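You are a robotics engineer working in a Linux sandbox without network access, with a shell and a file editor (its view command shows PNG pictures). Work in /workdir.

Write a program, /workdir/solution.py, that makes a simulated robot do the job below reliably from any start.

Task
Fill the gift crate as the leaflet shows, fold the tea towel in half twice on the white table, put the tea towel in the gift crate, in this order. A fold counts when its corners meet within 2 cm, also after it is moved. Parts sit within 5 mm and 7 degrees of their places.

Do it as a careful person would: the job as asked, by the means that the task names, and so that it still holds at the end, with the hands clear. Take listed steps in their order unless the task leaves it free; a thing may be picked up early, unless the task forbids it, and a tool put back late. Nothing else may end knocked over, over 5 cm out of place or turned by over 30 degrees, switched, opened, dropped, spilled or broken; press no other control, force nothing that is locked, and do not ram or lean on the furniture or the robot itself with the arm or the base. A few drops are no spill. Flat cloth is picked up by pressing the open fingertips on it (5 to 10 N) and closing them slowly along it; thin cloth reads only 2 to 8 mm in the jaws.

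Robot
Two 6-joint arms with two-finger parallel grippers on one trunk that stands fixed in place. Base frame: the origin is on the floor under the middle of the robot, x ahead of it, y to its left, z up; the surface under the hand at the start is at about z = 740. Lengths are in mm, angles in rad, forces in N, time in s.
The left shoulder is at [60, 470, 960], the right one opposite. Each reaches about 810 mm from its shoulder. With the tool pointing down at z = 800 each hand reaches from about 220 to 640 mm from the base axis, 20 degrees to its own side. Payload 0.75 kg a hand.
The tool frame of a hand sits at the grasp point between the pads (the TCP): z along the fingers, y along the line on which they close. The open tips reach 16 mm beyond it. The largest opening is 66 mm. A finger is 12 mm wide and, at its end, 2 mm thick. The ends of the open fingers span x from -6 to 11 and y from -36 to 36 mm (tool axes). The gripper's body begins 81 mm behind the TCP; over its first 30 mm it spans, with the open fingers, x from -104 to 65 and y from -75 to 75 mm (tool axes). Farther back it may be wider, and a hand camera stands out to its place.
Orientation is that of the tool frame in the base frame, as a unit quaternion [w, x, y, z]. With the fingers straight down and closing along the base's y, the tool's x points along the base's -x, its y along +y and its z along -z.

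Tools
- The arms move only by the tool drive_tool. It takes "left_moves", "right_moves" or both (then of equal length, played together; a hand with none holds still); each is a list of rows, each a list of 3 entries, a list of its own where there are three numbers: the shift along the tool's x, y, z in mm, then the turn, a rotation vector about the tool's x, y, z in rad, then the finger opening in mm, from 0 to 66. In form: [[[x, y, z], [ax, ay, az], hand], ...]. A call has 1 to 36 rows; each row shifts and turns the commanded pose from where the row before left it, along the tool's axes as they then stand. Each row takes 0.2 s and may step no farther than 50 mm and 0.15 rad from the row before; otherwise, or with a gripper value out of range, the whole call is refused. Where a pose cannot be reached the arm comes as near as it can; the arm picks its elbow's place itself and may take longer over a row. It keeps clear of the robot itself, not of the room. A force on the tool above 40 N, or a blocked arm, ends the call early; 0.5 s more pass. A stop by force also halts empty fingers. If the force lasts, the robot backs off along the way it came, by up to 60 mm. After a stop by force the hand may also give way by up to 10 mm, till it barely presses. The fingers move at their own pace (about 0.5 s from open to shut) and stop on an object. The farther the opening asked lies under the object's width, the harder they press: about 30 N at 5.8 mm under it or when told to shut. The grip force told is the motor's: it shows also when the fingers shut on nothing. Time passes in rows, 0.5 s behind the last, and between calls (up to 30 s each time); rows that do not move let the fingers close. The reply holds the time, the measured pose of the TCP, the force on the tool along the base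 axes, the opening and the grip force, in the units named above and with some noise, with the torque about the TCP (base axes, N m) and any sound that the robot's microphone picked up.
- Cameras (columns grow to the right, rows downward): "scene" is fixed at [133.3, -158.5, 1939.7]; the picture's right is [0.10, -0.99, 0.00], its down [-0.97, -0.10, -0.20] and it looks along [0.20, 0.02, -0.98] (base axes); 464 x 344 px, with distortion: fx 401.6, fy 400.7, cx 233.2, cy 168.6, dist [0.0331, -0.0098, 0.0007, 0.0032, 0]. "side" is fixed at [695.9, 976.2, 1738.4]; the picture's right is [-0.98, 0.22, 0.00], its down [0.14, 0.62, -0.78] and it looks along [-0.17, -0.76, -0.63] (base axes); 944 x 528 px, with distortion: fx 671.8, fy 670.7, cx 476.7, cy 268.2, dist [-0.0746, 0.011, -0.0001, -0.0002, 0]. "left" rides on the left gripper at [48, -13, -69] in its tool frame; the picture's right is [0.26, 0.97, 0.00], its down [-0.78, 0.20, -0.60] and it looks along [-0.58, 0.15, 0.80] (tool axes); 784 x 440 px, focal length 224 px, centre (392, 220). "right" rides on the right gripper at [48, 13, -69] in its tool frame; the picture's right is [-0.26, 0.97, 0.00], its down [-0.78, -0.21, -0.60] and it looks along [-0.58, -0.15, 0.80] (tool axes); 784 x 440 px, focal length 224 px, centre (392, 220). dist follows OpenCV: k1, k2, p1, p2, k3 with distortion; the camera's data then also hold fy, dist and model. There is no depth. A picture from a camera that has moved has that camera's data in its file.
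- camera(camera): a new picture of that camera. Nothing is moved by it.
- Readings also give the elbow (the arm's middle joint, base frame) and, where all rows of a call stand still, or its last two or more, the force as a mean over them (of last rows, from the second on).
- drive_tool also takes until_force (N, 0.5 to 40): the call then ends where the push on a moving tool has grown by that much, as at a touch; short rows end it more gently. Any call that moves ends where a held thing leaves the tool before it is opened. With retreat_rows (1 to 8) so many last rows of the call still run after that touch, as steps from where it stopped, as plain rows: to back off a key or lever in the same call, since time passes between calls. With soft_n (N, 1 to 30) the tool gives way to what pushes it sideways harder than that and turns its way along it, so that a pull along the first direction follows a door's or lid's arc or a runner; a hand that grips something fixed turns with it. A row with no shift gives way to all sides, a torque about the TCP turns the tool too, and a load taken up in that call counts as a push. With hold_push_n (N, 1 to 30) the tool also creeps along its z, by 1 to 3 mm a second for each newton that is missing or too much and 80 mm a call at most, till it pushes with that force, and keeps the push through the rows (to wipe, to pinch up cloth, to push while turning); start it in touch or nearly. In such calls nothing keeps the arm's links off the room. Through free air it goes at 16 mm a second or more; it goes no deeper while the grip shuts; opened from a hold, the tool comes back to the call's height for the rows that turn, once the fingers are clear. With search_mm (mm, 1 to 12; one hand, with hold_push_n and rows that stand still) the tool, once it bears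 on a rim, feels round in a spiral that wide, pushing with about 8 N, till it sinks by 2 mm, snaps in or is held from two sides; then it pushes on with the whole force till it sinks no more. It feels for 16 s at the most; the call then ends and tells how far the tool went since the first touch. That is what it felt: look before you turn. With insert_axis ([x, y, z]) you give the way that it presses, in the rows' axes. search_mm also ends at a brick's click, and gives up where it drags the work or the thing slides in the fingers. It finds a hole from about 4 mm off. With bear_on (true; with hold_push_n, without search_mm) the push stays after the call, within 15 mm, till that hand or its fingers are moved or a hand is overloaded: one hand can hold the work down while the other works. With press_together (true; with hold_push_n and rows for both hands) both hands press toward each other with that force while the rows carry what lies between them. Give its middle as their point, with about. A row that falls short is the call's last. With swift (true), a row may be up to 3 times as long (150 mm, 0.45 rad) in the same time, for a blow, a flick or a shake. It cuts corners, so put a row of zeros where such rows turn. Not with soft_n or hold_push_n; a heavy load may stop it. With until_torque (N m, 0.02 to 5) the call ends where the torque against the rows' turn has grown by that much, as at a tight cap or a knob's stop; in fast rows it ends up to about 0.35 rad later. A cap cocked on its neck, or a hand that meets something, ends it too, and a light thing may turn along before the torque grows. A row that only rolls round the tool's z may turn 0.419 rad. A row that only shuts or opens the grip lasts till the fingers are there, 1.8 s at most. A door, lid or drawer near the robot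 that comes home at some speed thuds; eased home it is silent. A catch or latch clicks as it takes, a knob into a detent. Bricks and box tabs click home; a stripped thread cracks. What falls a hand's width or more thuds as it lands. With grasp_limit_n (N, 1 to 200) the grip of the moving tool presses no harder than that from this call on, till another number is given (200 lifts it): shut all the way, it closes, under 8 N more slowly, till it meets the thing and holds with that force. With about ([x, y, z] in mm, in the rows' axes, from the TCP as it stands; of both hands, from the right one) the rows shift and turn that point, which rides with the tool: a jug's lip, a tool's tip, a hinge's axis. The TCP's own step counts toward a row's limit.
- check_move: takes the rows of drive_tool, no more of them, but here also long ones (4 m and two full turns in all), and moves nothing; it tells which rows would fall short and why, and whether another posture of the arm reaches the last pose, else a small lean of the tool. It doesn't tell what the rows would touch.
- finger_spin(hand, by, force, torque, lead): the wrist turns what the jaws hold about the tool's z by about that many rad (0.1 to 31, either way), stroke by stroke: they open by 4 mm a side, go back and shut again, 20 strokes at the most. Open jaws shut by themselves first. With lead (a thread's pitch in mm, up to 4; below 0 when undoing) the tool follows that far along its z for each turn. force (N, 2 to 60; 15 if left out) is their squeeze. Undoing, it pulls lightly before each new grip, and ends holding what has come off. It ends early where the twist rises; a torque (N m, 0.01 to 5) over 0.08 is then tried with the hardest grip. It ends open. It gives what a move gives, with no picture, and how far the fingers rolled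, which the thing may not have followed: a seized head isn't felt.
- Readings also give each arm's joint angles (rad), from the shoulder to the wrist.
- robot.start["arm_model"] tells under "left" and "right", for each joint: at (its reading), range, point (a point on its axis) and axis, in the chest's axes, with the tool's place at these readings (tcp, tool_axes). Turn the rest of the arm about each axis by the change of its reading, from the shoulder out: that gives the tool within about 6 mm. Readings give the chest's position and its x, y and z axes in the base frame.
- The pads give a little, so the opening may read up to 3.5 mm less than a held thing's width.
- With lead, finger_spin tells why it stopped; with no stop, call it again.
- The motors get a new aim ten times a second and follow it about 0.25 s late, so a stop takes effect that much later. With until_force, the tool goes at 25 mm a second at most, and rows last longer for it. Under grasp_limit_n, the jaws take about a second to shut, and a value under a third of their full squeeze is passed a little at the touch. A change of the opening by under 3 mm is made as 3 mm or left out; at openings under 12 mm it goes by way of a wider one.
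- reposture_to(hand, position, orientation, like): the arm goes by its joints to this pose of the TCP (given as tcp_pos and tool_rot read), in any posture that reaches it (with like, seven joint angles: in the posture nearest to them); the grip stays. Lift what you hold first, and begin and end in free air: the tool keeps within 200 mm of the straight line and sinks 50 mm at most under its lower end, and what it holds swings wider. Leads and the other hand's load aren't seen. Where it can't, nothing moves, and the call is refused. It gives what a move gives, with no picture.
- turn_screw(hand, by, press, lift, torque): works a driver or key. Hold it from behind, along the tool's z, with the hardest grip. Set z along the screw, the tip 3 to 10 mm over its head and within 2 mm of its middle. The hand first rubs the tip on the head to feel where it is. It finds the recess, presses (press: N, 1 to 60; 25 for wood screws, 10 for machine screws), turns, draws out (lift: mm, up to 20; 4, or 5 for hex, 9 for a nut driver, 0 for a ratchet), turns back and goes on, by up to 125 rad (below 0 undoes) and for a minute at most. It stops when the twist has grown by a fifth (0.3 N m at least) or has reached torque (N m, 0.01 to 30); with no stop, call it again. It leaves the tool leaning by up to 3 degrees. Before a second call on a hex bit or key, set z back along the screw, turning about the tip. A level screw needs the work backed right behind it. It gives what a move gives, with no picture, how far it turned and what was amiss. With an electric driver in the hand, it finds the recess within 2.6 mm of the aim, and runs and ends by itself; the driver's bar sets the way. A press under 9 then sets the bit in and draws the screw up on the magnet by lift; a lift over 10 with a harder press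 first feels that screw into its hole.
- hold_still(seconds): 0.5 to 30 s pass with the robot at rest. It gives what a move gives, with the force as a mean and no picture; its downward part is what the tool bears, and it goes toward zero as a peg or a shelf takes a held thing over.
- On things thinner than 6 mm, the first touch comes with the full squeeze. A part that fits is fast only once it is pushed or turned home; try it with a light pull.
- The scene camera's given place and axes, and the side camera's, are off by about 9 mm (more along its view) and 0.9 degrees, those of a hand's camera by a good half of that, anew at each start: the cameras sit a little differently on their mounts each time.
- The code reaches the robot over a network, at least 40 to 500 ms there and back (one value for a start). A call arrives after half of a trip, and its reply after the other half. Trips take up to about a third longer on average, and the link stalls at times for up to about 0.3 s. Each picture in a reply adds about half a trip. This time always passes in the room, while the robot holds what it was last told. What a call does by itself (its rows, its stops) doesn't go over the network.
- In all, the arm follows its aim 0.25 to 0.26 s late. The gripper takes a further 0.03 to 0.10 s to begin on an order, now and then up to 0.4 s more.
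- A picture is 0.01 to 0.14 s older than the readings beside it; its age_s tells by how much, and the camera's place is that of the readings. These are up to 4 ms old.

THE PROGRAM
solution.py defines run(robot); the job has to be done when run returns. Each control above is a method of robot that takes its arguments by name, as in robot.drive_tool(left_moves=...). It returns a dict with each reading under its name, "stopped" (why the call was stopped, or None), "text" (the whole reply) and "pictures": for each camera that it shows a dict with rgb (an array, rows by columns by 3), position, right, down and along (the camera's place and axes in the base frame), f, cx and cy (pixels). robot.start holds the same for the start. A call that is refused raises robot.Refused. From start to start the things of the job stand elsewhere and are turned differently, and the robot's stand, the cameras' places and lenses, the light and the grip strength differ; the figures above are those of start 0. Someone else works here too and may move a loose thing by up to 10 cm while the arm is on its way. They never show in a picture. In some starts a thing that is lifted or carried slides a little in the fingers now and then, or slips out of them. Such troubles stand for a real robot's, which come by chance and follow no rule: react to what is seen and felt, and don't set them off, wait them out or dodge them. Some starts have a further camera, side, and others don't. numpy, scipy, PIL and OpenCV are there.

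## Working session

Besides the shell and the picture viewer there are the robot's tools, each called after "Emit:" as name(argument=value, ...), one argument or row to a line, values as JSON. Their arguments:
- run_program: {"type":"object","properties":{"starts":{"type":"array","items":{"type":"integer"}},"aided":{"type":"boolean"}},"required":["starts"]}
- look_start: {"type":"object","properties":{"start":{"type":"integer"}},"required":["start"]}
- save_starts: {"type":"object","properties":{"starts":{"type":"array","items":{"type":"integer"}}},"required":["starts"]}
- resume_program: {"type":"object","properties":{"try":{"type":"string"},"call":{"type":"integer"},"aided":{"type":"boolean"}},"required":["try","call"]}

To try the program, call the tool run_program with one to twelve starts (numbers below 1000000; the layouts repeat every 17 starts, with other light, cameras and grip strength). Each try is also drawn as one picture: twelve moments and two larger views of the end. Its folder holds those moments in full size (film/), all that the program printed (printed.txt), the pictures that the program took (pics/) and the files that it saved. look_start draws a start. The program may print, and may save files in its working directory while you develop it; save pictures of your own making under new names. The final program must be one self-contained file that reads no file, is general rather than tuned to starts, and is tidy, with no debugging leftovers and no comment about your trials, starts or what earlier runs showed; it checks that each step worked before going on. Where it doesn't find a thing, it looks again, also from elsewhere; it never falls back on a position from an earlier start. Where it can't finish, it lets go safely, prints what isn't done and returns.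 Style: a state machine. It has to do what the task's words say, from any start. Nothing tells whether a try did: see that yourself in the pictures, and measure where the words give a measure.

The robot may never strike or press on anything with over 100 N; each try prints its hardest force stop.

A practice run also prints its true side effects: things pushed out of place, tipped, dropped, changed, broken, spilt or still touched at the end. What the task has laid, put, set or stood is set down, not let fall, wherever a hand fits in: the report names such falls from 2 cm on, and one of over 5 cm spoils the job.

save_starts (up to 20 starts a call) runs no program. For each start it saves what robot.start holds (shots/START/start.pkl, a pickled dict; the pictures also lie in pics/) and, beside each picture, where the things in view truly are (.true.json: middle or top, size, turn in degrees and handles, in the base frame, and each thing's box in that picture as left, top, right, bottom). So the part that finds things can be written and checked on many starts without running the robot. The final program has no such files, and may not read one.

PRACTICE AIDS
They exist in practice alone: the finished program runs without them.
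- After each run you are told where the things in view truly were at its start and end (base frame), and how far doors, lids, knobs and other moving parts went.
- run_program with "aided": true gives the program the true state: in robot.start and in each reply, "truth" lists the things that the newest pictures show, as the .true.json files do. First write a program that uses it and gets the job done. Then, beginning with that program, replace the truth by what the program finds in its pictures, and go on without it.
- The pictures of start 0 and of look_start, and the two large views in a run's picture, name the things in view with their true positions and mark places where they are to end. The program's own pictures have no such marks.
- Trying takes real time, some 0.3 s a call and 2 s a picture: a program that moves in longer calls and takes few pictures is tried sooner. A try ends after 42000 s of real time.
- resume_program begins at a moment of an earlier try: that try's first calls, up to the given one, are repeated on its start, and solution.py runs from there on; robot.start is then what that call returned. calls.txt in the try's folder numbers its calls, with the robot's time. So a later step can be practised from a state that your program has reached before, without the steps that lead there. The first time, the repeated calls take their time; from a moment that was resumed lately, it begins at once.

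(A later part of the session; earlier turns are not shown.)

```bash
cd /workdir; cat src/i_towel.py
```

```text
# --------------------------------------------------------------------------
# The tea towel. It is lifted by its corners so that its own weight straightens it.
# --------------------------------------------------------------------------

TOWEL_WIDTH, TOWEL_LENGTH = 300.0, 420.0
DIAGONAL = math.hypot(TOWEL_WIDTH, TOWEL_LENGTH)
NIP = vec(8, 0, 16.5)  # where the fingertips hold cloth, in the tool frame
AJAR = 36.0  # the usual opening before a pinch
LEAN_MOST = 0.7
CLOTH = 1.1  # the least opening that cloth gives

Corner = collections.namedtuple("Corner", "tip inward blunt", defaults=[0.0])
# The fingers meet at `point`. One of them may stand there from the start, while the other begins
# in the direction `away` from it, and `drop` lower: on the bare table, to push several layers up.
Pinch = collections.namedtuple("Pinch", "point yaws opening away drop", defaults=[vec(0, 0, 0), 0.0])
# Pinches of the left and the right hand, given along the two edges of a corner.
FLAT_PINCHES = Pinch(vec(21, 45, 0), [0], AJAR, -EY), Pinch(vec(45, 21, 0), [math.pi / 2], AJAR, -EX)
DOUBLE_PINCHES = Pinch(vec(28, 32, 0), [math.pi], 44, -EY, 1.6), Pinch(vec(30, 28, 0), [math.pi / 2], 44, -EX, 1.6)


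def tips(arm):
    return apply(arm.pose, NIP)


def tips_at(point, R):
    return pose(point - R @ NIP, R)


def opened(T, pinch, opening):
    """The pose of a hand at an opening, if its fingers meet at T."""
    away, point = np.sign(T[:3, 1] @ pinch.away) * T[:3, 1], apply(T, NIP)
    roll = rot(pinch.drop / max(opening, 18) * np.cross(UP, away))
    return tips_at(point + roll @ away * max(opening, 4) / 2, roll @ T[:3, :3])


def mirrored(pinch):
    """The same pinch of a corner that lies the other side up."""
    return pinch._replace(point=pinch.point[[1, 0, 2]], yaws=np.subtract(math.pi / 2, pinch.yaws), away=pinch.away[[1, 0, 2]])


def at_corner(corner, pinch):
    yaw = heading(corner.inward) - math.pi / 4
    return pinch._replace(point=apply(level(corner.tip, yaw), pinch.point), yaws=np.add(pinch.yaws, yaw),
                          away=rot(yaw * UP) @ pinch.away)


def crossing(lines):
    """The point nearest to some lines, each given by two points, and how far the farthest passes from it."""
    across = [np.eye(3) - np.outer(unit(b - a), unit(b - a)) for a, b in lines]
    point = np.linalg.lstsq(sum(across), sum(M @ a for M, (a, _) in zip(across, lines)), rcond=None)[0]
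    return point, max(norm(M @ (point - a)) for M, (a, _) in zip(across, lines))


def corner_of(points, outward):
    """The corner of a patch that lies farthest in a direction: the tightest right angle around it."""
    tip = points[(points @ outward).argmax()]
    close = points[np.linalg.norm(points - tip, axis=1) < 60] - tip
    wedges = []
    for angle in heading(-close.mean(0)) + np.linspace(-0.5, 0.5, 41):
        normals = np.array([toward(angle - math.pi / 4), toward(angle + math.pi / 4)])
        apex = (close @ normals.T).max(0) @ normals
        wedges.append((norm(apex) + 5 * norm(toward(angle) + unit(close.mean(0))), apex, -toward(angle)))
    _, apex, inward = cheapest(wedges)
    return Corner(at_height(tip + apex * min(1, 6 / (norm(apex) + 1e-6)), TABLE), inward, norm(apex))


def squared(left, right):
    """The two corners of an edge, each pointing as that edge demands."""
    along = unit(left.tip - right.tip)
    return [corner._replace(inward=unit(np.cross(along, UP) - side * along)) for corner, side in ((left, 1), (right, -1))]


def lie_flat(corners, width):
    """Whether the corners of an edge are sharp and as far apart as they should be."""
    return abs(norm(corners[0].tip - corners[1].tip) - width) < 22 and max(corner.blunt for corner in corners) < 19


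def glide(paths, goals, step):
    """Extend paths in step with each other: the fingertips go straight while the wrists turn evenly."""
    rows = math.ceil(max(norm(gap(path.end, goals[path.arm]) * (1, 1, 1, 150, 150, 150)) for path in paths) / step + 0.01)
    return [path.glide(goals[path.arm], NIP, rows) for path in paths]


class Hands:
    """The two hands as they deal with cloth."""

    def __init__(self, bench):
        self.bench = bench
        self.left, self.right = bench.arms
        self.yaws = {}  # for each hand that holds the towel, how it is turned

    def obstacles(self):
        return [(ROOM, pose(-20 * UP)), (STAND, pose())] + self.bench.things()

    def hold_poses(self, arm, point, yaw, before, steady=None):
        """(cost, pose) for the ways to hold the fingertips at a point, if need be with a `steady` lean."""
        way = heading(point - arm.shoulder)
        for lean, to, turn in itertools.product(np.arange(0, 1.45, 0.12), (way, way - 0.5, way + 0.5, yaw), (0, -0.4, 0.4)):
            T = tips_at(point, downward(yaw + turn, lean, to))
            tilt = abs(lean - 0.35) if steady is None else 8 * norm(T[:3, 2] - downward(yaw, steady)[:, 2])
            yield arm.strain(T) + tilt + 5 * abs(turn) + 2 * norm(gap(before, T)[3:]), T

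    def pinch_poses(self, arm, pinch):
        """(cost, pose) for the ways to have the fingertips meet on the table, best at one of the pinch's yaws."""
        for yaw, turn, lean in itertools.product(pinch.yaws, np.arange(-3, 4) * 0.2, np.arange(-0.36, 1, 0.12)):
            T = tips_at(at_height(pinch.point, TABLE + 2 + pinch.drop / 2 + max(3 * lean, -9 * lean)), downward(yaw + turn, lean))
            above = shifted(opened(T, pinch, pinch.opening), 50 * UP)
            yield arm.strain(T) + arm.strain(above) / 3 + abs(lean - 0.4) + (pinch.drop + 3 * (lean < 0.1)) * abs(lean - 0.12) + 8 * turn ** 2, T

    def choose(self, offers, before=None):
        """One pose from each arm's offers: the cheapest that keep clear of the room and of the other hand.

        The hands also keep clear of each other on their way from the poses `before`.
        """
        shape = hand(AJAR)
        obstacles = self.obstacles() + [(shape, arm.pose) for arm in self.bench.arms if arm not in offers]
        ranked = [sorted((option for option in offer if option[0] < math.inf), key=lambda option: option[0])
                  for offer in offers.values()]
        clear = [itertools.islice((option for option in options if clearance(shape, option[1], obstacles, 13) > 12), 40)
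                 for options in ranked]

        def apart(poses, share=0.0):
            first, *others = [nudged(T, share * gap(T, earlier)) for T, earlier in zip(poses, before or poses)]
            return clearance(shape, first, [(shape, T) for T in others])
        for choice in sorted(itertools.product(*clear), key=lambda choice: sum(cost for cost, _ in choice)):
            poses = [T for _, T in choice]
            if apart(poses) > 24 and min(apart(poses, 0.35), apart(poses, 0.65)) > 12:
                return dict(zip(offers, poses))
        raise Trouble("the hands cannot get there")

    def play(self, *paths):
        """Cloth that shifts in the fingers may stop a call, so go on for as long as they still feel it."""
        for _ in range(8):
            stopped = self.bench.run(*paths)
            if any(arm.width < CLOTH for arm in self.yaws):
                raise Trouble("it has left the fingers")
            if not stopped:
                return
            if "left the tool" not in stopped:
                break
        raise Trouble(stopped)

    def draw(self, *stops, step=28.0, rest=0, steady=None):
        """Take the hands that hold the towel through stops, each a point for every such hand, the left first."""
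        paths = [Path(arm) for arm in self.bench.arms if arm in self.yaws]
        for points in stops:
            begins = [apply(path.end, NIP) for path in paths]
            turns = [wrap(self.yaws[path.arm] + path.arm.outward * 0.7) - wrap(tool_yaw(path.end) + path.arm.outward * 0.7)
                     for path in paths]
            legs = math.ceil(max(*map(norm, np.subtract(points, begins) / 150), *map(abs, turns)) + 0.01)
            for left in np.linspace(1, 0, legs + 1)[1:]:
                offers = {path.arm: self.hold_poses(path.arm, point + left * (begin - point),
                                                    self.yaws[path.arm] - left * turn, path.end, steady)
                          for path, point, begin, turn in zip(paths, points, begins, turns)}
                glide(paths, self.choose(offers, [path.end for path in paths]), step)
        self.play(*(path.wait(rest) for path in paths))
        dbg('  drew', [path.arm.width for path in paths], *[tips(path.arm).round() for path in paths], '|', *own())  # DEV

    def aim(self, pinches):
        """For each arm, the pose at which its fingers meet in a pinch."""
        goals = self.choose({arm: self.pinch_poses(arm, pinch) for arm, pinch in pinches.items()})
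        dbg('  aim', *[(arm.side, apply(T, NIP).round(), round(tool_yaw(T) / DEG), round(math.acos(-T[2, 2]) / DEG)) for arm, T in goals.items()])  # DEV
        return goals

    def hover(self, poses):
        self.play(*glide([Path(arm) for arm in poses], {arm: shifted(T, 20 * UP) for arm, T in poses.items()}, 16))

    def pressing(self, steps, force):
        """Come close to the cloth. Gives paths that press the fingertips on it and go through (pose, opening) steps."""
        self.hover({arm: stops[0][0] for arm, stops in steps.items()})
        self.bench.settle(*steps, tries=1)
        paths = []
        for arm, ((first, _), *later) in steps.items():
            # A soft arm pushes straight down when it is sent down and back. It is softer the farther it reaches,
            # and digs in when it slides outward.
            back, slide = at_height(arm.shoulder - first[:3, 3], 0), gap(first, later[-1][0])[:3]
            depth = force * (norm(back) / 480) ** 2 * (1 + 0.5 * unit(back) @ slide / max(norm(slide), 5))
            push = max(depth, 3) * (0.57 * unit(back) - UP)
            paths.append(Path(arm).line(first, 5).by(push, 5))
            for i, (T, opening) in enumerate(later, 1):
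                paths[-1].open(opening).add(shifted(T, push - 0.1 * i * UP))
        return paths

    def pinch(self, pinches, force=9.0):
        """Pinch the cloth up. The hands that catch it are noted in `yaws`."""
        goals = self.aim(pinches)
        steps = {arm: [(opened(goals[arm], pinch, opening), opening) for opening in (*np.arange(pinch.opening, 13, -4), 0)]
                 for arm, pinch in pinches.items()}
        for arm, ((T, opening), *_) in reversed(steps.items()):
            self.bench.go(arm, shifted(T, 55 * UP), opening)
        paths = self.pressing(steps, force)
        with contextlib.suppress(Trouble):  # thick cloth may push back too hard
            self.play(*paths)
        dbg('  pressed', *[(arm.width, arm.grasp, (tips(arm) - apply(T, NIP)).round(), round(arm.force[2])) for arm, T in goals.items()], *own())  # DEV
        # Fingers that the table has held back shut fully only on a new order.
        self.play(*(Path(arm).open(0).line(T, 10).open(4).wait(1).open(0).wait(1).by(30 * UP, 10) for arm, T in goals.items()))
        self.yaws.update({arm: tool_yaw(T) for arm, T in goals.items() if arm.width > CLOTH})
        [self.bench.look(arm) for arm in goals]; dbg('  lifted', [arm.width for arm in goals], *own())  # DEV

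    def unpinch(self, pinches):
        """Set the cloth down and open the fingers: the inner one holds it, the outer one brushes the pinch flat."""
        goals = {arm: shifted(T, (1 + pinches[arm].drop / 2) * UP) for arm, T in self.aim(pinches).items()}
        paths = self.pressing({arm: [(opened(goals[arm], pinch._replace(drop=-1 - pinch.drop), opening), opening)
                                     for opening in (0, *np.arange(14, pinch.opening + 4, 5))]
                               for arm, pinch in pinches.items()}, 3.0)
        self.yaws = {}
        self.play(*paths)
        [self.bench.look(arm) for arm in goals]; dbg('  opened', *[g6(gap(arm.goal, arm.pose)) for arm in goals], *own(), gaps())  # DEV
        self.play(*(Path(arm).by(24 * UP, 8).by(-50 * arm.goal[:3, 2], 25) for arm in goals))
        [self.bench.look(arm) for arm in goals]; dbg('FOLDED', *own(), gaps())  # DEV

    def release(self, *arms):
        self.yaws = {arm: yaw for arm, yaw in self.yaws.items() if arm not in arms}
        away = {arm: unit(UP - 2 * arm.goal[:3, 2]) for arm in arms}
        self.play(*(Path(arm).open(AJAR).wait(1).by(24 * away[arm], 8).by(45 * away[arm], 25) for arm in arms))

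    def scoop_poses(self, edge, track):
        """(cost, pose) for the ways to lead the right hand's lower fingertip along a track of (point, opening)."""
        yaw, obstacles = heading(edge[:3, 0]), self.obstacles()
        for lean, turn in itertools.product(np.arange(0.35, LEAN_MOST, 0.1), (0, -0.2, -0.4, -0.6)):
            R = downward(yaw + turn, lean, yaw + turn + math.pi / 2)
            poses = [tips_at(apply(edge, point) + R[:, 1] * opening / 2, R) for point, opening in track]
            if min(clearance(hand(AJAR), T, obstacles, 15) for T in poses) > 14:
                yield max(map(self.right.strain, poses)) - 8 * lean - 3 * turn, poses[2]

    def scoop(self, stack, closed, along, drop):
        """Clamp all layers of the towel's right edge in the right hand, `along` that edge from its stacked corners.

        The left hand lifts the fold at the edge's other end meanwhile, so that a finger can slide in underneath.
        """
        bench, left, right = self.bench, self.left, self.right
        edge, length = level(stack.tip, heading(closed.tip - stack.tip)), norm(closed.tip - stack.tip)
        bench.move(bench.aside(right))
        for bite in (30, 35, 40):
            self.pinch({left: at_corner(closed, Pinch(vec(60, bite, 0), [math.pi], bite + 14, -EY, drop))})
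            if self.yaws:
                break
        else:
            raise Trouble("the fingers do not catch it")
        entry, lifted = length - 100, apply(edge, (length - 60, 60, 75))
        track = [((entry, -18, 70), 44), ((entry, -18, 9), 44), ((entry, 28, 8), 44), ((along, 28, 8), 28), ((along, 28, 10), 0)]
        tilts = [tips_at(lifted, rot(-tilt * edge[:3, 0]) @ left.goal[:3, :3]) for tilt in (0.3, 0.15, 0.45, 0.6, 0.75)]
        goals = self.choose({left: [(left.strain(T) + i, T) for i, T in enumerate(tilts)], right: self.scoop_poses(edge, track)})
        R = goals[right][:3, :3]
        above, beside, under, there, shut = (tips_at(apply(edge, point) + R[:, 1] * opening / 2, R) for point, opening in track)
        dbg('  scoop', round(math.acos(-R[2, 2]) / DEG), round(heading(R[:, 2]) / DEG), round(math.acos(-goals[left][2, 2]) / DEG))  # DEV
        self.play(Path(left).line(goals[left], 14))
        bench.go(right, above, 44)
        self.play(Path(right).line(beside, 16))
        bench.settle(right, tries=1)
        [bench.look(arm) for arm in bench.arms]; dbg('  beside', *apply(inv(edge), own() + (3, -2, 0)).round())  # DEV
        self.play(Path(right).line(under, 9))
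        bench.look(right); dbg('  under', *apply(inv(edge), own() + (3, -2, 0)).round())  # DEV
< truncated lines 256-347 >
...oints = self.bench.towel_points(view)
        if len(points) < 300:
            raise Trouble("the towel is not to be seen")
        return points

    def corner_in(self, view, expected, reach=110.0):
        """The corner that a view shows near an expected one, and whether all around its tip is in sight."""
        points = self.bench.towel_points(view, near(pose(expected.tip), reach + 12), 1.0)
        if len(points) < 300:
            return expected, False
        found = corner_of(points, -expected.inward)
        around = found.tip + [6 * toward(angle) for angle in range(6)]
        clear = view.shows(around).all() and abs(found.tip - expected.tip).max() < reach
        blur = 1.3 * norm(found.tip - view.eye) / view.focal[0]
        found = found._replace(tip=found.tip + blur * found.inward)
        dbg('  corner', view.arm and view.arm.side, clear, found.tip[:2].round(), round(heading(found.inward) / DEG), round(found.blunt), 'true', (min(own(), key=lambda c: norm(c - found.tip)) - found.tip).round())  # DEV
        return found, clear

    def find_corner(self, arm, corner, reach=110.0):
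        """Look closely for the corner that is expected to lie like this one."""
        seen = corner
        for distance in (200, 300, 220):
            view = self.bench.peek(arm, seen.tip, distance, lean=0.2)
            seen, clear = self.corner_in(view, Corner(seen.tip, corner.inward), reach)
            if clear:
                return seen
        raise Trouble("a corner is not to be seen")

    def make_room(self):
        """Choose where to fold, and move the empty block off that place."""
        bench = self.bench
        x = bench.edges[0] + 40
        fixed, loose = (ndimage.distance_transform_edt(bench.free_space(things)[FLOOR[:, 0, 0] > x - 35] > 0) * CELL
                        for things in (bench.things(bench.block), [(BLOCK, bench.block.pose)]))

        def margin(room, y):
            return room[:round(270 / CELL), abs(FLOOR[0, :, 1] - y) < TOWEL_WIDTH / 2].min()

        def cost(y):
            stretch = norm(self.right.shoulder[:2] - (x + TOWEL_LENGTH / 2, y - TOWEL_WIDTH / 2))
            return (abs(y - 100) / 150 + 4 * ramp(stretch, 640, 720) ** 2
                    + 6 * ramp(margin(fixed, y), 70, 10) ** 2 + 2 * ramp(margin(loose, y), 60, 25))
        y = min(range(70, 260, 10), key=cost)
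        self.site = vec(x, y, TABLE)
        dbg('site', self.site, margin(fixed, y), margin(loose, y))  # DEV
        return State.MOVE_BLOCK if margin(loose, y) < 30 else State.LIFT_TOWEL

    def lift_towel(self):
        """Take the heap by the part that sticks out most."""
        bench = self.bench
        bench.park()
        middle = self.patch(bench.look()).mean(0)
        arm = self.left if middle[1] > 0 else self.right
        self.swaps, self.flips, self.pinches = 0, 0, {}
        for attempt in range(4):
            points = self.patch(bench.peek(arm, middle - 30 * EX, 330, lean=0.05))
            middle = points.mean(0)
            room = at_floor(bench.free_space(bench.things()), points)
            end = points[np.argmax(np.linalg.norm(points - middle, axis=1) + 3 * np.minimum(room, 25)
                                   - 0.3 * np.linalg.norm(points - arm.shoulder, axis=1))]
            inward = unit(points[np.linalg.norm(points - end, axis=1) < 50].mean(0) - end)
            bench.heap = None
            self.pinch({arm: Pinch(end + (26 + 8 * attempt) * inward, range(6), 40 + 8 * attempt)}, 4 + 2 * attempt)
            if self.yaws:
                self.draw([at_height(middle, TABLE + 220)], step=35)
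                return State.TAKE_DIAGONAL
        raise Trouble("the fingers do not catch it")

    def take_diagonal(self):
        """Let the towel hang from one hand and take its lowest corner with the other, until they hold a diagonal."""
        bench = self.bench
        (holder,) = self.yaws
        taker, x, y = bench.other(holder), 360 - self.site[0], 50 - self.site[1]
        self.swaps += 1
        for yaw in (1, 2.3, -0.3, 1.7, 0.4, 1) * (self.swaps < 6):
            self.yaws[holder] = -holder.outward * yaw
            self.draw([self.site + (x, y, DIAGONAL + 80)], step=35, rest=3)
            if self.catch(holder, taker):
                break
        else:
            raise Trouble("the fingers do not catch it")
        self.draw(self.abreast(x, y, 330, min(norm(tips(holder) - tips(taker)) - 25, DIAGONAL - 95)), step=35)
        self.span = self.stretch(DIAGONAL - 55) - 15
        if self.span > TOWEL_LENGTH - 30 and (taker is self.right or self.swaps > 1):
            return State.TAKE_EDGE
        slope = self.span / 2.2 * unit((0, 1, -holder.outward))
        self.draw([self.site + (x, y, 280) + side * slope for side in (1, -1)], step=35)
        self.release(holder)
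        bench.withdraw(holder, vec(0, 120 * holder.outward, 40), 40)
        return State.TAKE_DIAGONAL

    def lay(self, y, hanging):
        """Let the towel down in front of the table and draw it over the edge, so that its end trails flat.

        Gives a view from above."""
        gap_x = max(-110, 180 - self.site[0])
        far = self.farthest(0.8 * hanging, y)
        height = hanging * (math.sqrt(0.02 + 1.35 * (1 - far / hanging)) - 0.14)
        for x, z, step, rest in ((0, 45, 32, 0), (gap_x, 40, 14, 4), (gap_x, -45, 20, 0)):
            left, right = self.abreast(x, y, hanging + z)
            left[0] = max(left[0], 180 + 90 * ramp(left[1], 300, 400))  # clear of its own shoulder
            self.draw([left, right], step=step, rest=rest)
        self.draw(self.abreast(20, y, height), self.abreast(far, y, height), step=22)
        for _ in range(3):
            view = self.bench.look()
            lack = self.site[0] - np.percentile(self.patch(view)[:, 0], 0.2)
            dbg('  laid', far, height, lack)  # DEV
            if lack < 20 or height > hanging - 70:
                break
            height += min(lack, 45)
            self.draw(self.abreast(far, y, height), step=15)
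        return view

    def lay_end(self, y, width, hanging):
        """Lay the lower end of the hanging towel down, and find its corners. Tells whether they lie flat."""
        view = self.lay(y, hanging)
        x = np.percentile(self.patch(view)[:, 0], 3) - self.site[0]
        seen = [self.corner_in(view, corner) for corner in squared(*(Corner(tip, EX) for tip in self.abreast(x, y, 0, width)))]
        (left, left_clear), (right, right_clear) = seen
        if left_clear and not right_clear:
            right = Corner(left.tip + width * toward(heading(left.inward) - math.pi / 4), EX)
        elif right_clear and not left_clear:
            left = Corner(right.tip + width * toward(heading(right.inward) + math.pi / 4), EX)
        self.corners = squared(left, right)
        return lie_flat(self.corners, width)

    def take_edge(self):
        """Held along its diagonal, the towel trails its other two corners over the table. Pinch the right one."""
        y = self.span / 2 - 130
        points = self.patch(self.lay(y, TOWEL_WIDTH * TOWEL_LENGTH / DIAGONAL))
        inward = unit((1, 0.4, 0))
        peak = Corner(points[(points @ inward).argmin()], inward)
        self.draw([vec(tips(self.left)[0], self.site[1] + 175, TABLE + 45), tips(self.right)])
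        self.release(self.left)
        for extra in (0, 6, 12):
            peak = self.find_corner(self.left, Corner(peak.tip, inward), 60)
            yaws = heading(peak.inward) + vec(-135, -45, 45, 135) * DEG
            self.pinch({self.left: Pinch(peak.tip + (33 + extra) * peak.inward, yaws, 34 + extra)})
            if self.left in self.yaws:
                break
        else:
            raise Trouble("the fingers do not catch it")
        self.yaws = {self.left: max(-1.6, self.yaws[self.left] - 0.8), self.right: 0.9}
        self.draw([at_height(tips(arm), TABLE + 200) for arm in self.bench.arms], self.abreast(100, 0, TOWEL_LENGTH - 10, 205))
        self.span = self.stretch(TOWEL_WIDTH - 30) - 10
        return State.SPREAD

    def spread(self):
        """Lay the towel's lower end down. Unless all four corners are fit for the fold, take it by that end next."""
        if self.lay_end(0, TOWEL_WIDTH, TOWEL_LENGTH - 45) and self.pinches:
            return State.FIRST_FOLD
        far = self.farthest(240, 0)
        self.draw(self.abreast(far, 0, 70), self.abreast(far - 35, 0, 22))
        self.release(*self.bench.arms)
        self.flips += 1
        if self.flips > 4 or abs(norm(self.corners[0].tip - self.corners[1].tip) - TOWEL_WIDTH + 30) > 70:
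            raise Trouble("it does not lie flat")
        return State.TAKE_END

    def take_corners(self, corners, pinches):
        """Pinch the two corners of an edge, with a wider bite where that fails, and note how they are held."""
        for extra in (0, 3, 6):
            todo = {}
            for arm, corner, pinch in zip(self.bench.arms, corners, pinches):
                if arm not in self.yaws:
                    self.pinches[arm] = pinch._replace(point=pinch.point + extra * (vec(1, 1, 0) - pinch.away), opening=pinch.opening + extra)
                    todo[arm] = at_corner(self.find_corner(arm, corner, 60) if extra else corner, self.pinches[arm])
            self.pinch(todo)
            for arm in todo.keys() & self.yaws.keys():
                self.pinches[arm] = self.pinches[arm]._replace(yaws=self.pinches[arm].yaws + (self.yaws[arm] - todo[arm].yaws))
            if len(self.yaws) == 2:
                self.span = norm(tips(self.left) - tips(self.right))
                return
        raise Trouble("the fingers do not catch it")

    def meeting(self, corners, short=0.0):
        """The pinches that put the held corners on these, or `short` of them."""
        shift = short * unit(corners[0].inward + corners[1].inward)
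        return {arm: at_corner(corner._replace(tip=corner.tip + shift), self.pinches[arm])
                for arm, corner in zip(self.bench.arms, corners)}

    def take_end(self):
        corners = squared(*map(self.find_corner, self.bench.arms, self.corners))
        self.take_corners(corners, FLAT_PINCHES)
        if not lie_flat(corners, TOWEL_WIDTH):
            self.pinches = {}
        self.draw(self.abreast(90, 0, 250), self.abreast(80, 0, TOWEL_LENGTH), step=32)
        return State.SPREAD

    def fold(self, width, length):
        """Bring the held corners onto those that lie, and check the size of what is left."""
        bench, hanging = self.bench, length / 2
        middle = (self.corners[0].tip + self.corners[1].tip) / 2 - self.site
        self.draw(self.abreast(self.farthest(middle[0] + 0.9 * hanging, middle[1]), middle[1], 0.6 * hanging),
                  self.abreast(middle[0] + 90, middle[1], 55), step=18)
        self.hover(self.aim(self.meeting(self.corners, 18)))
        seen = [self.corner_in(bench.look(arm), corner, 22) for arm, corner in zip(bench.arms, self.corners)]
        self.corners = squared(*(close if clear else rough for (close, clear), rough in zip(seen, self.corners)))
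        self.unpinch(self.meeting(self.corners))
        bench.park()
        sides = sorted(cv2.minAreaRect(self.patch(bench.look())[:, :2].astype(np.float32))[1])
        dbg('  sides', sides)  # DEV
        if abs(np.subtract(sides, (hanging + 5, width + 5))).max() > 28:
            raise Trouble("the fold is not even")

    def first_fold(self):
        self.fold(TOWEL_WIDTH, TOWEL_LENGTH)
        return State.TURN_TOWEL

    def turn_towel(self):
        """Lift the folded towel by its right end, and give it a quarter turn in the air."""
        left, right = self.corners
        spine = Corner(right.tip + unit(left.inward + right.inward) * TOWEL_LENGTH / 2, -left.inward)
        stack, spine = squared(*(self.find_corner(self.right, corner) for corner in (right, spine)))
        self.scoop(stack, spine, DOUBLE_PINCHES[1].point[1], 2.1)
        spine = spine._replace(tip=self.find_corner(self.left, spine, 60).tip)
        self.take_corners([spine], [mirrored(DOUBLE_PINCHES[0])])
        self.pinches = {self.left: mirrored(self.pinches[self.left]), self.right: DOUBLE_PINCHES[1]}
        middle = (stack.tip + spine.tip) / 2 + (0, 110, TOWEL_WIDTH + 25)
        half = (tips(self.left) - tips(self.right)) * (0.5, 0.5, 0)
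        for turn in (0, *[(math.pi / 2 - heading(half)) / 3] * 3):
            self.yaws, half = {arm: yaw + turn for arm, yaw in self.yaws.items()}, rot(turn * UP) @ half
            self.draw([middle + half, middle - half])
        [self.bench.look(arm) for arm in self.bench.arms]; side_view()  # DEV
        return State.SECOND_FOLD

    def second_fold(self):
        for _ in range(2):
            if self.lay_end(0, TOWEL_LENGTH / 2 - 6, TOWEL_WIDTH - 30):
                break
        self.fold(TOWEL_LENGTH / 2, TOWEL_WIDTH)
        return State.STOW

    def stow(self):
        """Lift the folded towel by its open short side, and lay it along the crate's free part, the lower end first."""
        bench, arm = self.bench, self.right
        left, right = self.corners
        fold = Corner(right.tip + unit(left.inward + right.inward) * TOWEL_WIDTH / 2, -left.inward)
        stack, fold = squared(*(self.find_corner(arm, corner, 70) for corner in (right, fold)))
        self.scoop(stack, fold, 66, 4.0)
        middle, ahead = apply(bench.crate, (0, (Crate.SLOT - 3 - Crate.INNER) / 2, 0)), bench.crate[:3, 0]
        ahead = ahead * np.sign(ahead @ (-1, -2, 0))
        self.yaws[arm] = heading(fold.tip - stack.tip)
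        self.draw([tips(arm) + (0, 25, 80)], [tips(arm) + (0, 90, 200)], [tips(arm) + (0, 90, 320)], step=20)
        bench.peek(self.left, tips(arm) - 90 * UP, 380, lean=0.9)  # DEV
        bench.move(bench.aside(self.left))
        self.yaws[arm] = heading(ahead) + math.pi / 2
        self.draw([middle - 80 * ahead + 330 * UP], [middle - 80 * ahead + 250 * UP], step=20, rest=3)
        bench.look(); bench.look(arm)  # DEV
        self.draw(*([middle + s * ahead + z * UP] for s, z in ((-100, 195), (-40, 170), (40, 110), (85, 50), (85, 24))), step=14)
        bench.look(arm)  # DEV
        self.release(arm)
        bench.peek(arm, apply(bench.crate, (0, -30, 0)), 260); dbg('STOWED', *apply(inv(bench.crate), own()).round(), gaps())  # DEV
        return State.INSPECT

    def rescue_towel(self):
        """Put down what the hands still hold, and begin anew."""
        self.yaws = {arm: yaw for arm, yaw in self.yaws.items() if arm.width > CLOTH}
        for arm in self.bench.arms:
            if arm not in self.yaws:
                self.release(arm)
                self.bench.move(self.bench.aside(arm))
        if self.yaws:
            apart = 140 if len(self.yaws) > 1 else 1
            self.draw(*(self.abreast(x, -30, z, apart)[:len(self.yaws)] for x, z in ((170, 400), (150, 250), (40, 45))))
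            self.release(*self.yaws)
        return State.LIFT_TOWEL
```

```bash
cd /workdir; sed -n 254,348p src/i_towel.py
```

```text
        self.play(Path(right).line(under, 9))
        bench.look(right); dbg('  under', *apply(inv(edge), own() + (3, -2, 0)).round())  # DEV
        self.play(Path(right).line(shifted(there, 8 * R[:, 1]), rows=9), Path(left).line(shifted(left.goal, edge[:3, :3] @ (24, 0, -40)), rows=9))
        bench.look(right); dbg('  there', *apply(inv(edge), own() + (3, -2, 0)).round())  # DEV
        path = Path(right)
        for opening in (36, 28, 20, 13, 0):
            path.open(opening).add(shifted(shut, R[:, 1] * max(opening - 6, 0) / 2))
        self.play(path.wait(1))
        self.release(left)
        bench.look(right); dbg('  clamped', right.width, right.grasp, *apply(inv(edge), own() + (3, -2, 0)).round(), gaps())  # DEV
        if right.width < CLOTH:
            raise Trouble("the fingers do not catch it")
        self.yaws[right] = tool_yaw(shut)

    def stretch(self, most):
        """Move the hands apart until the cloth holds them back, or are `most` apart. Gives the length between them."""
        def apart(poses):
            return apply(poses[0], NIP) - apply(poses[1], NIP)
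        lags = []
        while True:
            told = apart([arm.goal for arm in self.bench.arms])
            span = norm(apart([arm.pose for arm in self.bench.arms]))
            lags.append(norm(told) - span)
            if norm(told) > most - 5 or lags[-1] > min(lags) + 10:
                dbg('  stretch', span, np.round(lags), self.left.force, self.right.force, *own())  # DEV
                return span
            more = min(22, most - norm(told)) / 2
            self.play(*(Path(arm).by(arm.outward * more * unit(told)) for arm in self.bench.arms))

    def facing(self, arm, point, distance, aside, lean):
        """A pose with the fingertips some way before a point in the air, about `aside` from the arm's own way."""
        offers = []
        for turn, more in itertools.product((0, -0.2, 0.2, -0.4, 0.4), (0, -0.15, 0.15, -0.3, 0.3)):
            way = heading(point - arm.shoulder) - arm.outward * aside + turn
            T = tips_at(point - distance * toward(way), downward(way, lean + more))
            offers.append((arm.strain(T) + 5 * abs(turn) + 5 * abs(more), T))
        return self.choose({arm: offers})[arm]

    def lowest_in(self, arm, guess):
        """The eye of a hand's camera, and the point beside a guess in whose line the towel's lowest corner hangs."""
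        view = self.bench.look(arm)
        rows, columns = np.nonzero(self.bench.towel_pixels(view))
        points = view.on_plane(np.c_[columns, rows], guess, at_height(guess - view.eye, 0))
        points = points[np.linalg.norm((points - guess)[:, :2], axis=1) < 150]
        if len(points) < 100:
            raise Trouble("it does not hang from the hand")
        return view.eye, points[np.linalg.norm(points - points[points[:, 2].argmin()], axis=1) < 32].mean(0)

    def catch(self, holder, taker):
        """Take the lowest corner of the hanging towel, found from three sides. Tells whether that worked."""
        bench, sights = self.bench, []
        point = at_height(tips(holder), TABLE + 170)
        for distance, rise, aside, lean in ((170, -20, 0, 0.8), (120, -50, -0.55, 0.8), (120, -50, 0.55, 0.8), (60, -8, 0.55, 1.2)):
            bench.go(taker, self.facing(taker, point + rise * UP, distance, aside, lean), OPEN)
            sights.append(self.lowest_in(taker, point))
            point, miss = crossing(sights[-3:]) if len(sights) > 1 else (sights[0][1], 0)
            if norm((point - tips(holder))[:2]) > 150 or point[2] < TABLE + 60:
                return False
        dbg('  lowest', point.round(), miss, 'true', (min(own(), key=lambda c: c[2]) - point).round())  # DEV
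        T = backed(tips_at(point, taker.goal[:3, :3]), -12)
        if miss > 15 or taker.strain(T) == math.inf:
            return False
        self.play(Path(taker).line(T, 15))
        bench.settle(taker, within=3, tries=1)
        self.play(Path(taker).open(0).wait(1))
        bench.look(taker); dbg('  caught', taker.width, *own())  # DEV
        if taker.width < CLOTH:
            self.play(Path(taker).open(OPEN).line(backed(T, 80), 30))
            return False
        self.yaws[taker] = tool_yaw(T)
        return True


class Folder(Hands):
    def __init__(self, bench):
        super().__init__(bench)
        self.site = None  # the middle of the line on which the corners are to lie, along the table's near edge
        self.swaps = self.flips = 0  # how often the towel has gone from hand to hand, and from end to end
        self.span = None  # the length of cloth between the hands
        self.corners = None  # the two near corners of the towel where it lies, the left first
        self.pinches = {}  # for each hand that has pinched a flat corner, how

    def abreast(self, x, y, height, apart=None):
        return [self.site + (x, y + side * (apart or self.span) / 2, height) for side in (1, -1)]

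    def farthest(self, x, y):
        """How far, up to x, both hands can go beyond the site."""
        x = min(x, 580 - self.site[0])
        while max(norm((point - arm.shoulder)[:2]) for arm, point in zip(self.bench.arms, self.abreast(x, y, 0))) > 700:
            x -= 10
        return x

    def patch(self, view):
        points = self.bench.towel_points(view)
        if len(points) < 300:
```

```bash
cd /workdir; cat src/a_geom.py src/c_arm.py
```

```text
import collections
import contextlib
import copy
import enum
import functools
import itertools
import math
import re

import cv2
import numpy as np
from scipy import ndimage
from scipy.optimize import least_squares
from scipy.spatial import ConvexHull
from scipy.spatial.transform import Rotation

cv2.setNumThreads(1)

# --------------------------------------------------------------------------
# Geometry. Poses are 4x4 matrices, lengths mm, angles rad.
# --------------------------------------------------------------------------

DEG = math.pi / 180
EX, EY, UP = np.eye(3)
TOOL_DOWN = np.diag([-1.0, 1.0, -1.0])


def vec(*v):
    return np.array(v, float)


def norm(v):
    return float(np.linalg.norm(v))


def unit(v):
    v = np.asarray(v, float)
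    return v / (np.linalg.norm(v, axis=-1, keepdims=True) + 1e-12)


def wrap(angle, period=2 * math.pi):
    return (angle + period / 2) % period - period / 2


def ramp(x, zero, one):
    return np.clip((x - zero) / (one - zero), 0, 1)


def heading(v):
    return math.atan2(v[1], v[0])


def toward(angle):
    return vec(math.cos(angle), math.sin(angle), 0)


def at_height(p, z):
    return vec(p[0], p[1], z)


def rot(v):
    return cv2.Rodrigues(np.asarray(v, float))[0]


def rotvec(R):
    return Rotation.from_matrix(R).as_rotvec()


def pose(p=(0, 0, 0), R=np.eye(3)):
    T = np.eye(4)
    T[:3, :3], T[:3, 3] = R, p
    return T


def level(p, yaw=0.0):
    return pose(p, rot(yaw * UP))


def twist(x):
    return pose(x[:3], rot(x[3:6]))


def inv(T):
    return pose(-T[:3, :3].T @ T[:3, 3], T[:3, :3].T)


def apply(T, points):
    return np.asarray(points, float) @ T[:3, :3].T + T[:3, 3]


def shifted(T, d):
    return pose(T[:3, 3] + d, T[:3, :3])


def nudged(T, x):
    """T shifted by x[:3] and turned about its own origin by x[3:], both in base axes."""
    return pose(T[:3, 3] + x[:3], rot(x[3:6]) @ T[:3, :3])


def gap(A, B):
    """The nudge that takes A to B."""
    return np.r_[B[:3, 3] - A[:3, 3], rotvec(B[:3, :3] @ A[:3, :3].T)]


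def downward(yaw, lean=0.0, lean_to=None):
    """Tool axes: fingers down, camera looking toward yaw, tips leaning toward lean_to."""
    lean_to = yaw if lean_to is None else lean_to
    return rot(-lean * toward(lean_to + math.pi / 2)) @ rot(yaw * UP) @ TOOL_DOWN


def tool_yaw(T):
    """The yaw that `downward` takes to give these axes."""
    R = T[:3, :3] @ TOOL_DOWN
    return math.atan2(R[1, 0] - R[0, 1], R[0, 0] + R[1, 1])


def box(lo, hi):
    return np.array(list(itertools.product(*zip(lo, hi))), float)


def cylinder(radius, low, high, sides=16):
    ring = [radius * (1 + 3.3 / sides ** 2) * toward(2 * math.pi * i / sides) for i in range(sides)]
    return np.array([p + z * UP for z in (low, high) for p in ring])


def ellipsoid(radii, height):
    rings = [cylinder(math.cos(a), math.sin(a), -math.sin(a), 12) for a in vec(11, 33, 55, 77) * DEG]
    return np.vstack(rings) * radii + height * UP


def pieces(a, b, length):
    """The line from a to b cut into short edges, as an array (n, 2, 3)."""
    a, b = np.asarray(a, float), np.asarray(b, float)
    p = np.linspace(a, b, max(1, round(norm(b - a) / length)) + 1)
    return np.stack([p[:-1], p[1:]], 1)


class Solid:
    """Convex parts, each given by its corners."""

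    def __init__(self, *parts):
        self.parts = [np.asarray(part, float) for part in parts]
        self.planes, self.ridges, self.flanks = [], [], []
        for part in self.parts:
            hull = ConvexHull(part)
            bends = [(i, j, k) for (i, k), j in np.ndenumerate(hull.neighbors)
                     if i < j and hull.equations[i, :3] @ hull.equations[j, :3] < 0.9999]
            self.planes.append(np.unique(hull.equations.round(4), axis=0))
            self.ridges.append(np.array([part[np.delete(hull.simplices[i], k)] for i, _, k in bends]))
            self.flanks.append(np.array([hull.equations[[i, j]] for i, j, _ in bends]))
        points = np.vstack(self.parts + [pieces(a, b, max(9, norm(b - a) / 30))[:, 0] for a, b in np.concatenate(self.ridges)])
        self.points = points[np.unique((points / 4).round(), axis=0, return_index=True)[1]]
        self.low, self.high = points.min(0), points.max(0)

    def silhouette(self, index, eye):
        """The edges that bound a part as seen from the eye, each with the part on its left."""
        facing = self.flanks[index] @ np.r_[eye, 1] > 0
        edges = self.ridges[index][facing[:, 0] != facing[:, 1]]
        side = np.cross(edges[:, 0] - eye, edges[:, 1] - eye) @ (self.parts[index].mean(0) - eye)
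        return np.where(side[:, None, None] < 0, edges, edges[:, ::-1])

    def distance(self, points, far):
        """How near some points come, up to `far`; below zero where they are inside."""
        points = points[((points > self.low - abs(far)) & (points < self.high + abs(far))).all(1)]
        if not len(points):
            return far
        return min(far, *((planes[:, :3] @ points.T + planes[:, 3:]).max(0).min() for planes in self.planes))


def clearance(solid, T, others, far=30.0):
    """The gap between a solid at T and other solids with their poses, up to `far`."""
    for other, place in others:
        relative = inv(place) @ T
        points = apply(relative, solid.points)
        if (points.min(0) < other.high + abs(far)).all() and (points.max(0) > other.low - abs(far)).all():
            far = solid.distance(apply(inv(relative), other.points), other.distance(points, far))
    return far


# --------------------------------------------------------------------------
# The arms: kinematics, shape, and the error between reading and true pose
# --------------------------------------------------------------------------

OPEN = 66.0
TIP = vec(3, 0, 16)  # middle of the fingertips in the tool frame
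FLANGE = np.array([[0.0, 0, 1], [0, 1, 0], [-1, 0, 0]])

# One finger in the tool frame, y counted from its pad: straight edges and convex parts.
FINGER_EDGES = [((-2.1, 0.33, 14.7), (-23.6, 6.3, -44.7)), ((7.0, 0.1, 17.95), (-0.2, 0.0, 17.7)),
                ((14.9, 14.75, -12.0), (8.9, 2.35, 17.2)), ((8.0, 2.2, -21.9), (11.3, 4.2, -39.6)),
                ((11.5, 5.9, -50.95), (2.0, 6.2, -50.75))]
FINGER_PARTS = [
    [(8, 0, 18), (-1, 0, 18), (9, 2, 17), (-1, 2, 17), (15, 15, -12), (-12, 15, -12),
     (19, 4, -37), (20, 24, -37), (-26, 7, -50), (-26, 25, -50)],
    [(x, y, z) for x, z in ((20, -36), (28, -44), (30, -50), (19, -80), (-26, -50), (-26, -80)) for y in (5, 27)]]
# The rest of the hand: rail, housing, camera and wrist.
PALM_PARTS = [box((-32, -75, -111), (24, 75, -81)),
              [(x, y, z) for x, z in ((-104, -97), (-114, -119), (-68, -138), (-32, -134), (-32, -108))
               for y in (-25, 25)],
              box((24, -22, -92), (65, 22, -68)), box((-38, -38, -220), (38, 38, -111))]

# Joint zeros, place and tilt of the arm's foot, and the camera's seat: how far each may be off.
ARM_SPREAD = np.r_[vec(0.8, 0.7, 0.7, 2.5, 1.8, 2.5) * DEG, 7, 7, 7, vec(0.15, 0.15) * DEG,
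                   3.5, 3.5, 3.5, vec(0.35, 0.35, 0.35) * DEG]
# How far each joint trails its command, and what a stretched arm adds to that.
FRICTION = vec(2.4, 4.0, 6.6, 3.0, 4.0, 1.8) / 1000
STRETCH_FRICTION = vec(0, 9.7, 0, 0, 0, 0) / 1000
STRETCH_SAG = vec(0, 17, 11, 0, 0, 0) / 1000


class Arm:
    def __init__(self, side, start):
        model = start["arm_model"][side]
        self.side = side
        self.outward = 1 if side == "left" else -1
        self.signs = vec(-self.outward, 1, 1, -self.outward, 1, -self.outward)
        points = np.array(model["point"])
        self.shoulder = points[1] + start["chest position"]
        self.upper, self.fore = norm(points[3] - points[1]), norm(points[5] - points[3])
        self.length = norm(model["tcp"] - points[5])
        self.limits = np.delete(np.array(model["range"]), 2, 0)
        at = np.delete(model["at"], 2) * self.signs
        elbow = points[3] - points[1]
        self.crook = math.atan2(elbow @ toward(at[0]), elbow[2]) - at[1]
        self.error = np.zeros(len(ARM_SPREAD))
        self.read(start)
        self.seat = inv(self.reading) @ camera_pose(start["pictures"][side])
        self.opening = min(self.width, OPEN)
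        self.rest()

    def rest(self):
        """Take it that the arm is told to stay where it is."""
        self.command, self.aim = self.reading, self.solve(self.reading)
        self.trim, self.play = np.zeros(6), np.zeros(6)

    def read(self, reply):
        w, x, y, z = reply[self.side + "_tool_rot"]
        self.reading = pose(reply[self.side + "_tcp_pos"], Rotation.from_quat([x, y, z, w]).as_matrix())
        self.joints = np.delete(reply[self.side + "_joint angles"], 2) * self.signs
        self.force = np.array(reply[self.side + "_force"])
        self.width, self.grasp = reply[self.side + "_width"], reply[self.side + "_grasp_force"]

    def links(self, q):
        """Elbow, wrist and tool pose for joint angles."""
        R = rot(q[0] * UP)
        elbow = self.shoulder + R @ rot((q[1] + self.crook) * EY)[:, 2] * self.upper
        R = R @ rot((q[1] + q[2] - math.pi / 2) * EY)
        wrist = elbow + R[:, 0] * self.fore
        R = R @ rot(q[3] * EX) @ rot(q[4] * EY)
        return elbow, wrist, pose(wrist + R[:, 0] * self.length, R @ rot(q[5] * EX) @ FLANGE)

    def solve(self, T):
        """Joint angles for a tool pose as it is read, or for the nearest one in reach."""
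        w = T[:3, 3] - T[:3, 2] * self.length - self.shoulder
        d, rise = min(max(norm(w), 100), self.upper + self.fore - 1), math.asin(w[2] / norm(w))
        lift = rise + math.acos((self.upper ** 2 + d * d - self.fore ** 2) / (2 * self.upper * d))
        pitch = math.acos((self.fore ** 2 + d * d - self.upper ** 2) / (2 * self.fore * d)) - rise
        M = (rot(heading(w) * UP) @ rot(pitch * EY)).T @ T[:3, :3] @ FLANGE.T
        return vec(heading(w), math.pi / 2 - lift - self.crook, pitch + lift + self.crook,
                   math.atan2(M[1, 0], -M[2, 0]), math.acos(min(1, M[0, 0])), math.atan2(M[0, 1], M[0, 2]))

    def foot(self, error):
        return pose(self.shoulder) @ twist(np.r_[error[6:11], 0]) @ pose(-self.shoulder)

    def deviation(self, q, error):
        """The motion that takes the pose read at these joint angles to the true one."""
        return self.foot(error) @ self.links(q + error[:6])[2] @ inv(self.links(q)[2])

    def joints_for(self, T):
        """The joint readings with which the tool is truly at T."""
        return self.solve(inv(self.foot(self.error)) @ T) - self.error[:6]

    def pose_at(self, q):
        return self.foot(self.error) @ self.links(q + self.error[:6])[2]

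    def strain(self, T):
        """How awkward it is to hold the tool at T; infinite where it is out of easy reach."""
        spare = self.upper + self.fore - norm(T[:3, 3] - T[:3, 2] * self.length - self.shoulder - self.error[6:9])
        if not 8 < spare < 470:
            return math.inf
        q = self.joints_for(T)
        if q[4] < 0.22 or (q < self.limits[:, 0] + 0.04).any() or (q > self.limits[:, 1] - 0.04).any():
            return math.inf
        return 3 * ramp(spare, 90, 8) ** 2 + 2 * ramp(q[4], 0.7, 0.22) ** 2 + (q[3] / 2) ** 2 + (q[5] / 3) ** 4

    def between(self, A, B, step, eased=False):
        """Poses after A up to B, about `step` mm apart, with the joints turning evenly and no hump on the way."""
        q0, q1 = self.joints_for(A), self.joints_for(B)

        def at(s):
            T = self.pose_at(q0 + (q1 - q0) * s)
            return shifted(T, (A[2, 3] + (B[2, 3] - A[2, 3]) * s - T[2, 3]) * UP)
        track = [at(s) for s in np.linspace(0, 1, 7)]
        effort = 6 * max(max(norm(g[:3]), 300 * norm(g[3:])) for g in map(gap, track, track[1:]))
        pace = np.ones(math.ceil(effort / step + 0.01))
        pace = np.r_[0.4, pace, 0.4] if eased else pace
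        return [at(s) for s in pace.cumsum() / pace.sum()]

    @property
    def pose(self):
        return self.deviation(self.joints, self.error) @ self.reading

    @property
    def goal(self):
        """The true pose that the arm was last sent to."""
        return self.pose_at(self.aim)

    @property
    def camera(self):
        return nudged(self.seat, self.error[11:])

    def parts(self):
        """Convex parts of the whole arm as it stands."""
        elbow, wrist, _ = self.links(self.joints)
        cube, T = box((-36,) * 3, (36,) * 3), self.pose
        return ([apply(T, part) for part in fingers(FINGER_PARTS, self.width) + PALM_PARTS]
                + [np.vstack([elbow + cube, end + cube]) for end in (wrist, self.shoulder)])


def fingers(shapes, width):
    """Shapes of one finger, placed for both fingers at an opening."""
    return [(np.array(shape) + EY * width / 2) * (1, side, 1) for side in (-1, 1) for shape in shapes]


@functools.lru_cache(None)
def hand(opening):
    return Solid(*fingers(FINGER_PARTS, opening), *PALM_PARTS)


class Path:
    """Rows for one arm, given as true poses. Each joint is led by as much as its friction holds it back."""

    def __init__(self, arm):
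        self.arm, self.rows = arm, []
        self.end, self.opening = arm.goal, arm.opening
        self.trim, self.play, self.wanted = arm.trim, arm.play, arm.aim + arm.trim

    def add(self, T):
        arm = self.arm
        aim = arm.joints_for(T)
        self.play = np.clip(self.play + (aim + self.trim - self.wanted) / 0.0008, -1, 1)
        self.end, self.wanted = T, aim + self.trim
        stretch = norm((T[:3, 3] - 100 * T[:3, 2] - arm.shoulder)[:2]) / 500
        lead = self.play * (FRICTION + stretch * STRETCH_FRICTION) - stretch * STRETCH_SAG
        self.rows.append((arm.links(self.wanted + lead)[2], self.opening, aim, self.trim, self.play))
        return self

    def correct(self, gain=1.0, height=True):
        """Make up for what the arm stands off its goal; with height false, only sideways."""
        arm = self.arm
        goal = arm.goal if height else pose(at_height(arm.goal[:3, 3], arm.pose[2, 3]), arm.goal[:3, :3])
        self.trim = np.clip(self.trim + gain * (arm.joints_for(goal) - arm.joints_for(arm.pose)), -0.05, 0.05)
        return self

    def open(self, opening):
        """Set the opening for the rows that follow."""
        self.opening = float(np.clip(opening, 0, OPEN))
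        return self

    def wait(self, rows):
        for _ in range(rows):
            self.add(self.end)
        return self

    def line(self, T, step=40.0, rows=None):
        """Straight to T, at most `step` mm a row. A correction fades on the way."""
        first, way = self.end, gap(self.end, T)
        rows = rows or math.ceil(max(norm(way[:3]) / step, norm(way[3:]) / min(0.13, step / 150), 1))
        for i in range(rows):
            self.trim = self.trim * (1 - 0.8 * ramp(norm(way[:3]), 70, 130)) ** (1 / rows)
            self.add(nudged(first, way * (i + 1) / rows))
        return self

    def glide(self, T, point, rows):
        """To T with a point of the tool going straight, and the joints turning about evenly."""
        q0, q1, begin, end = *map(self.arm.joints_for, (self.end, T)), apply(self.end, point), apply(T, point)
        for s in np.arange(1, rows + 1) / rows:
            turned = self.arm.pose_at(q0 + (q1 - q0) * s)
            self.trim = self.trim * (1 - 0.8 * ramp(norm(end - begin), 70, 130)) ** (1 / rows)
            self.add(shifted(turned, begin + (end - begin) * s - apply(turned, point)))
        return self

    def by(self, d, step=40.0):
        return self.line(shifted(self.end, d), step)

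    def swing(self, T, step=100.0):
        """To T with all joints turning evenly."""
        track, trim = self.arm.between(self.end, T, step, eased=True), self.trim
        for i, place in enumerate(track, 1):
            self.trim = trim * (1 - i / len(track))
            self.add(place)
        return self
```

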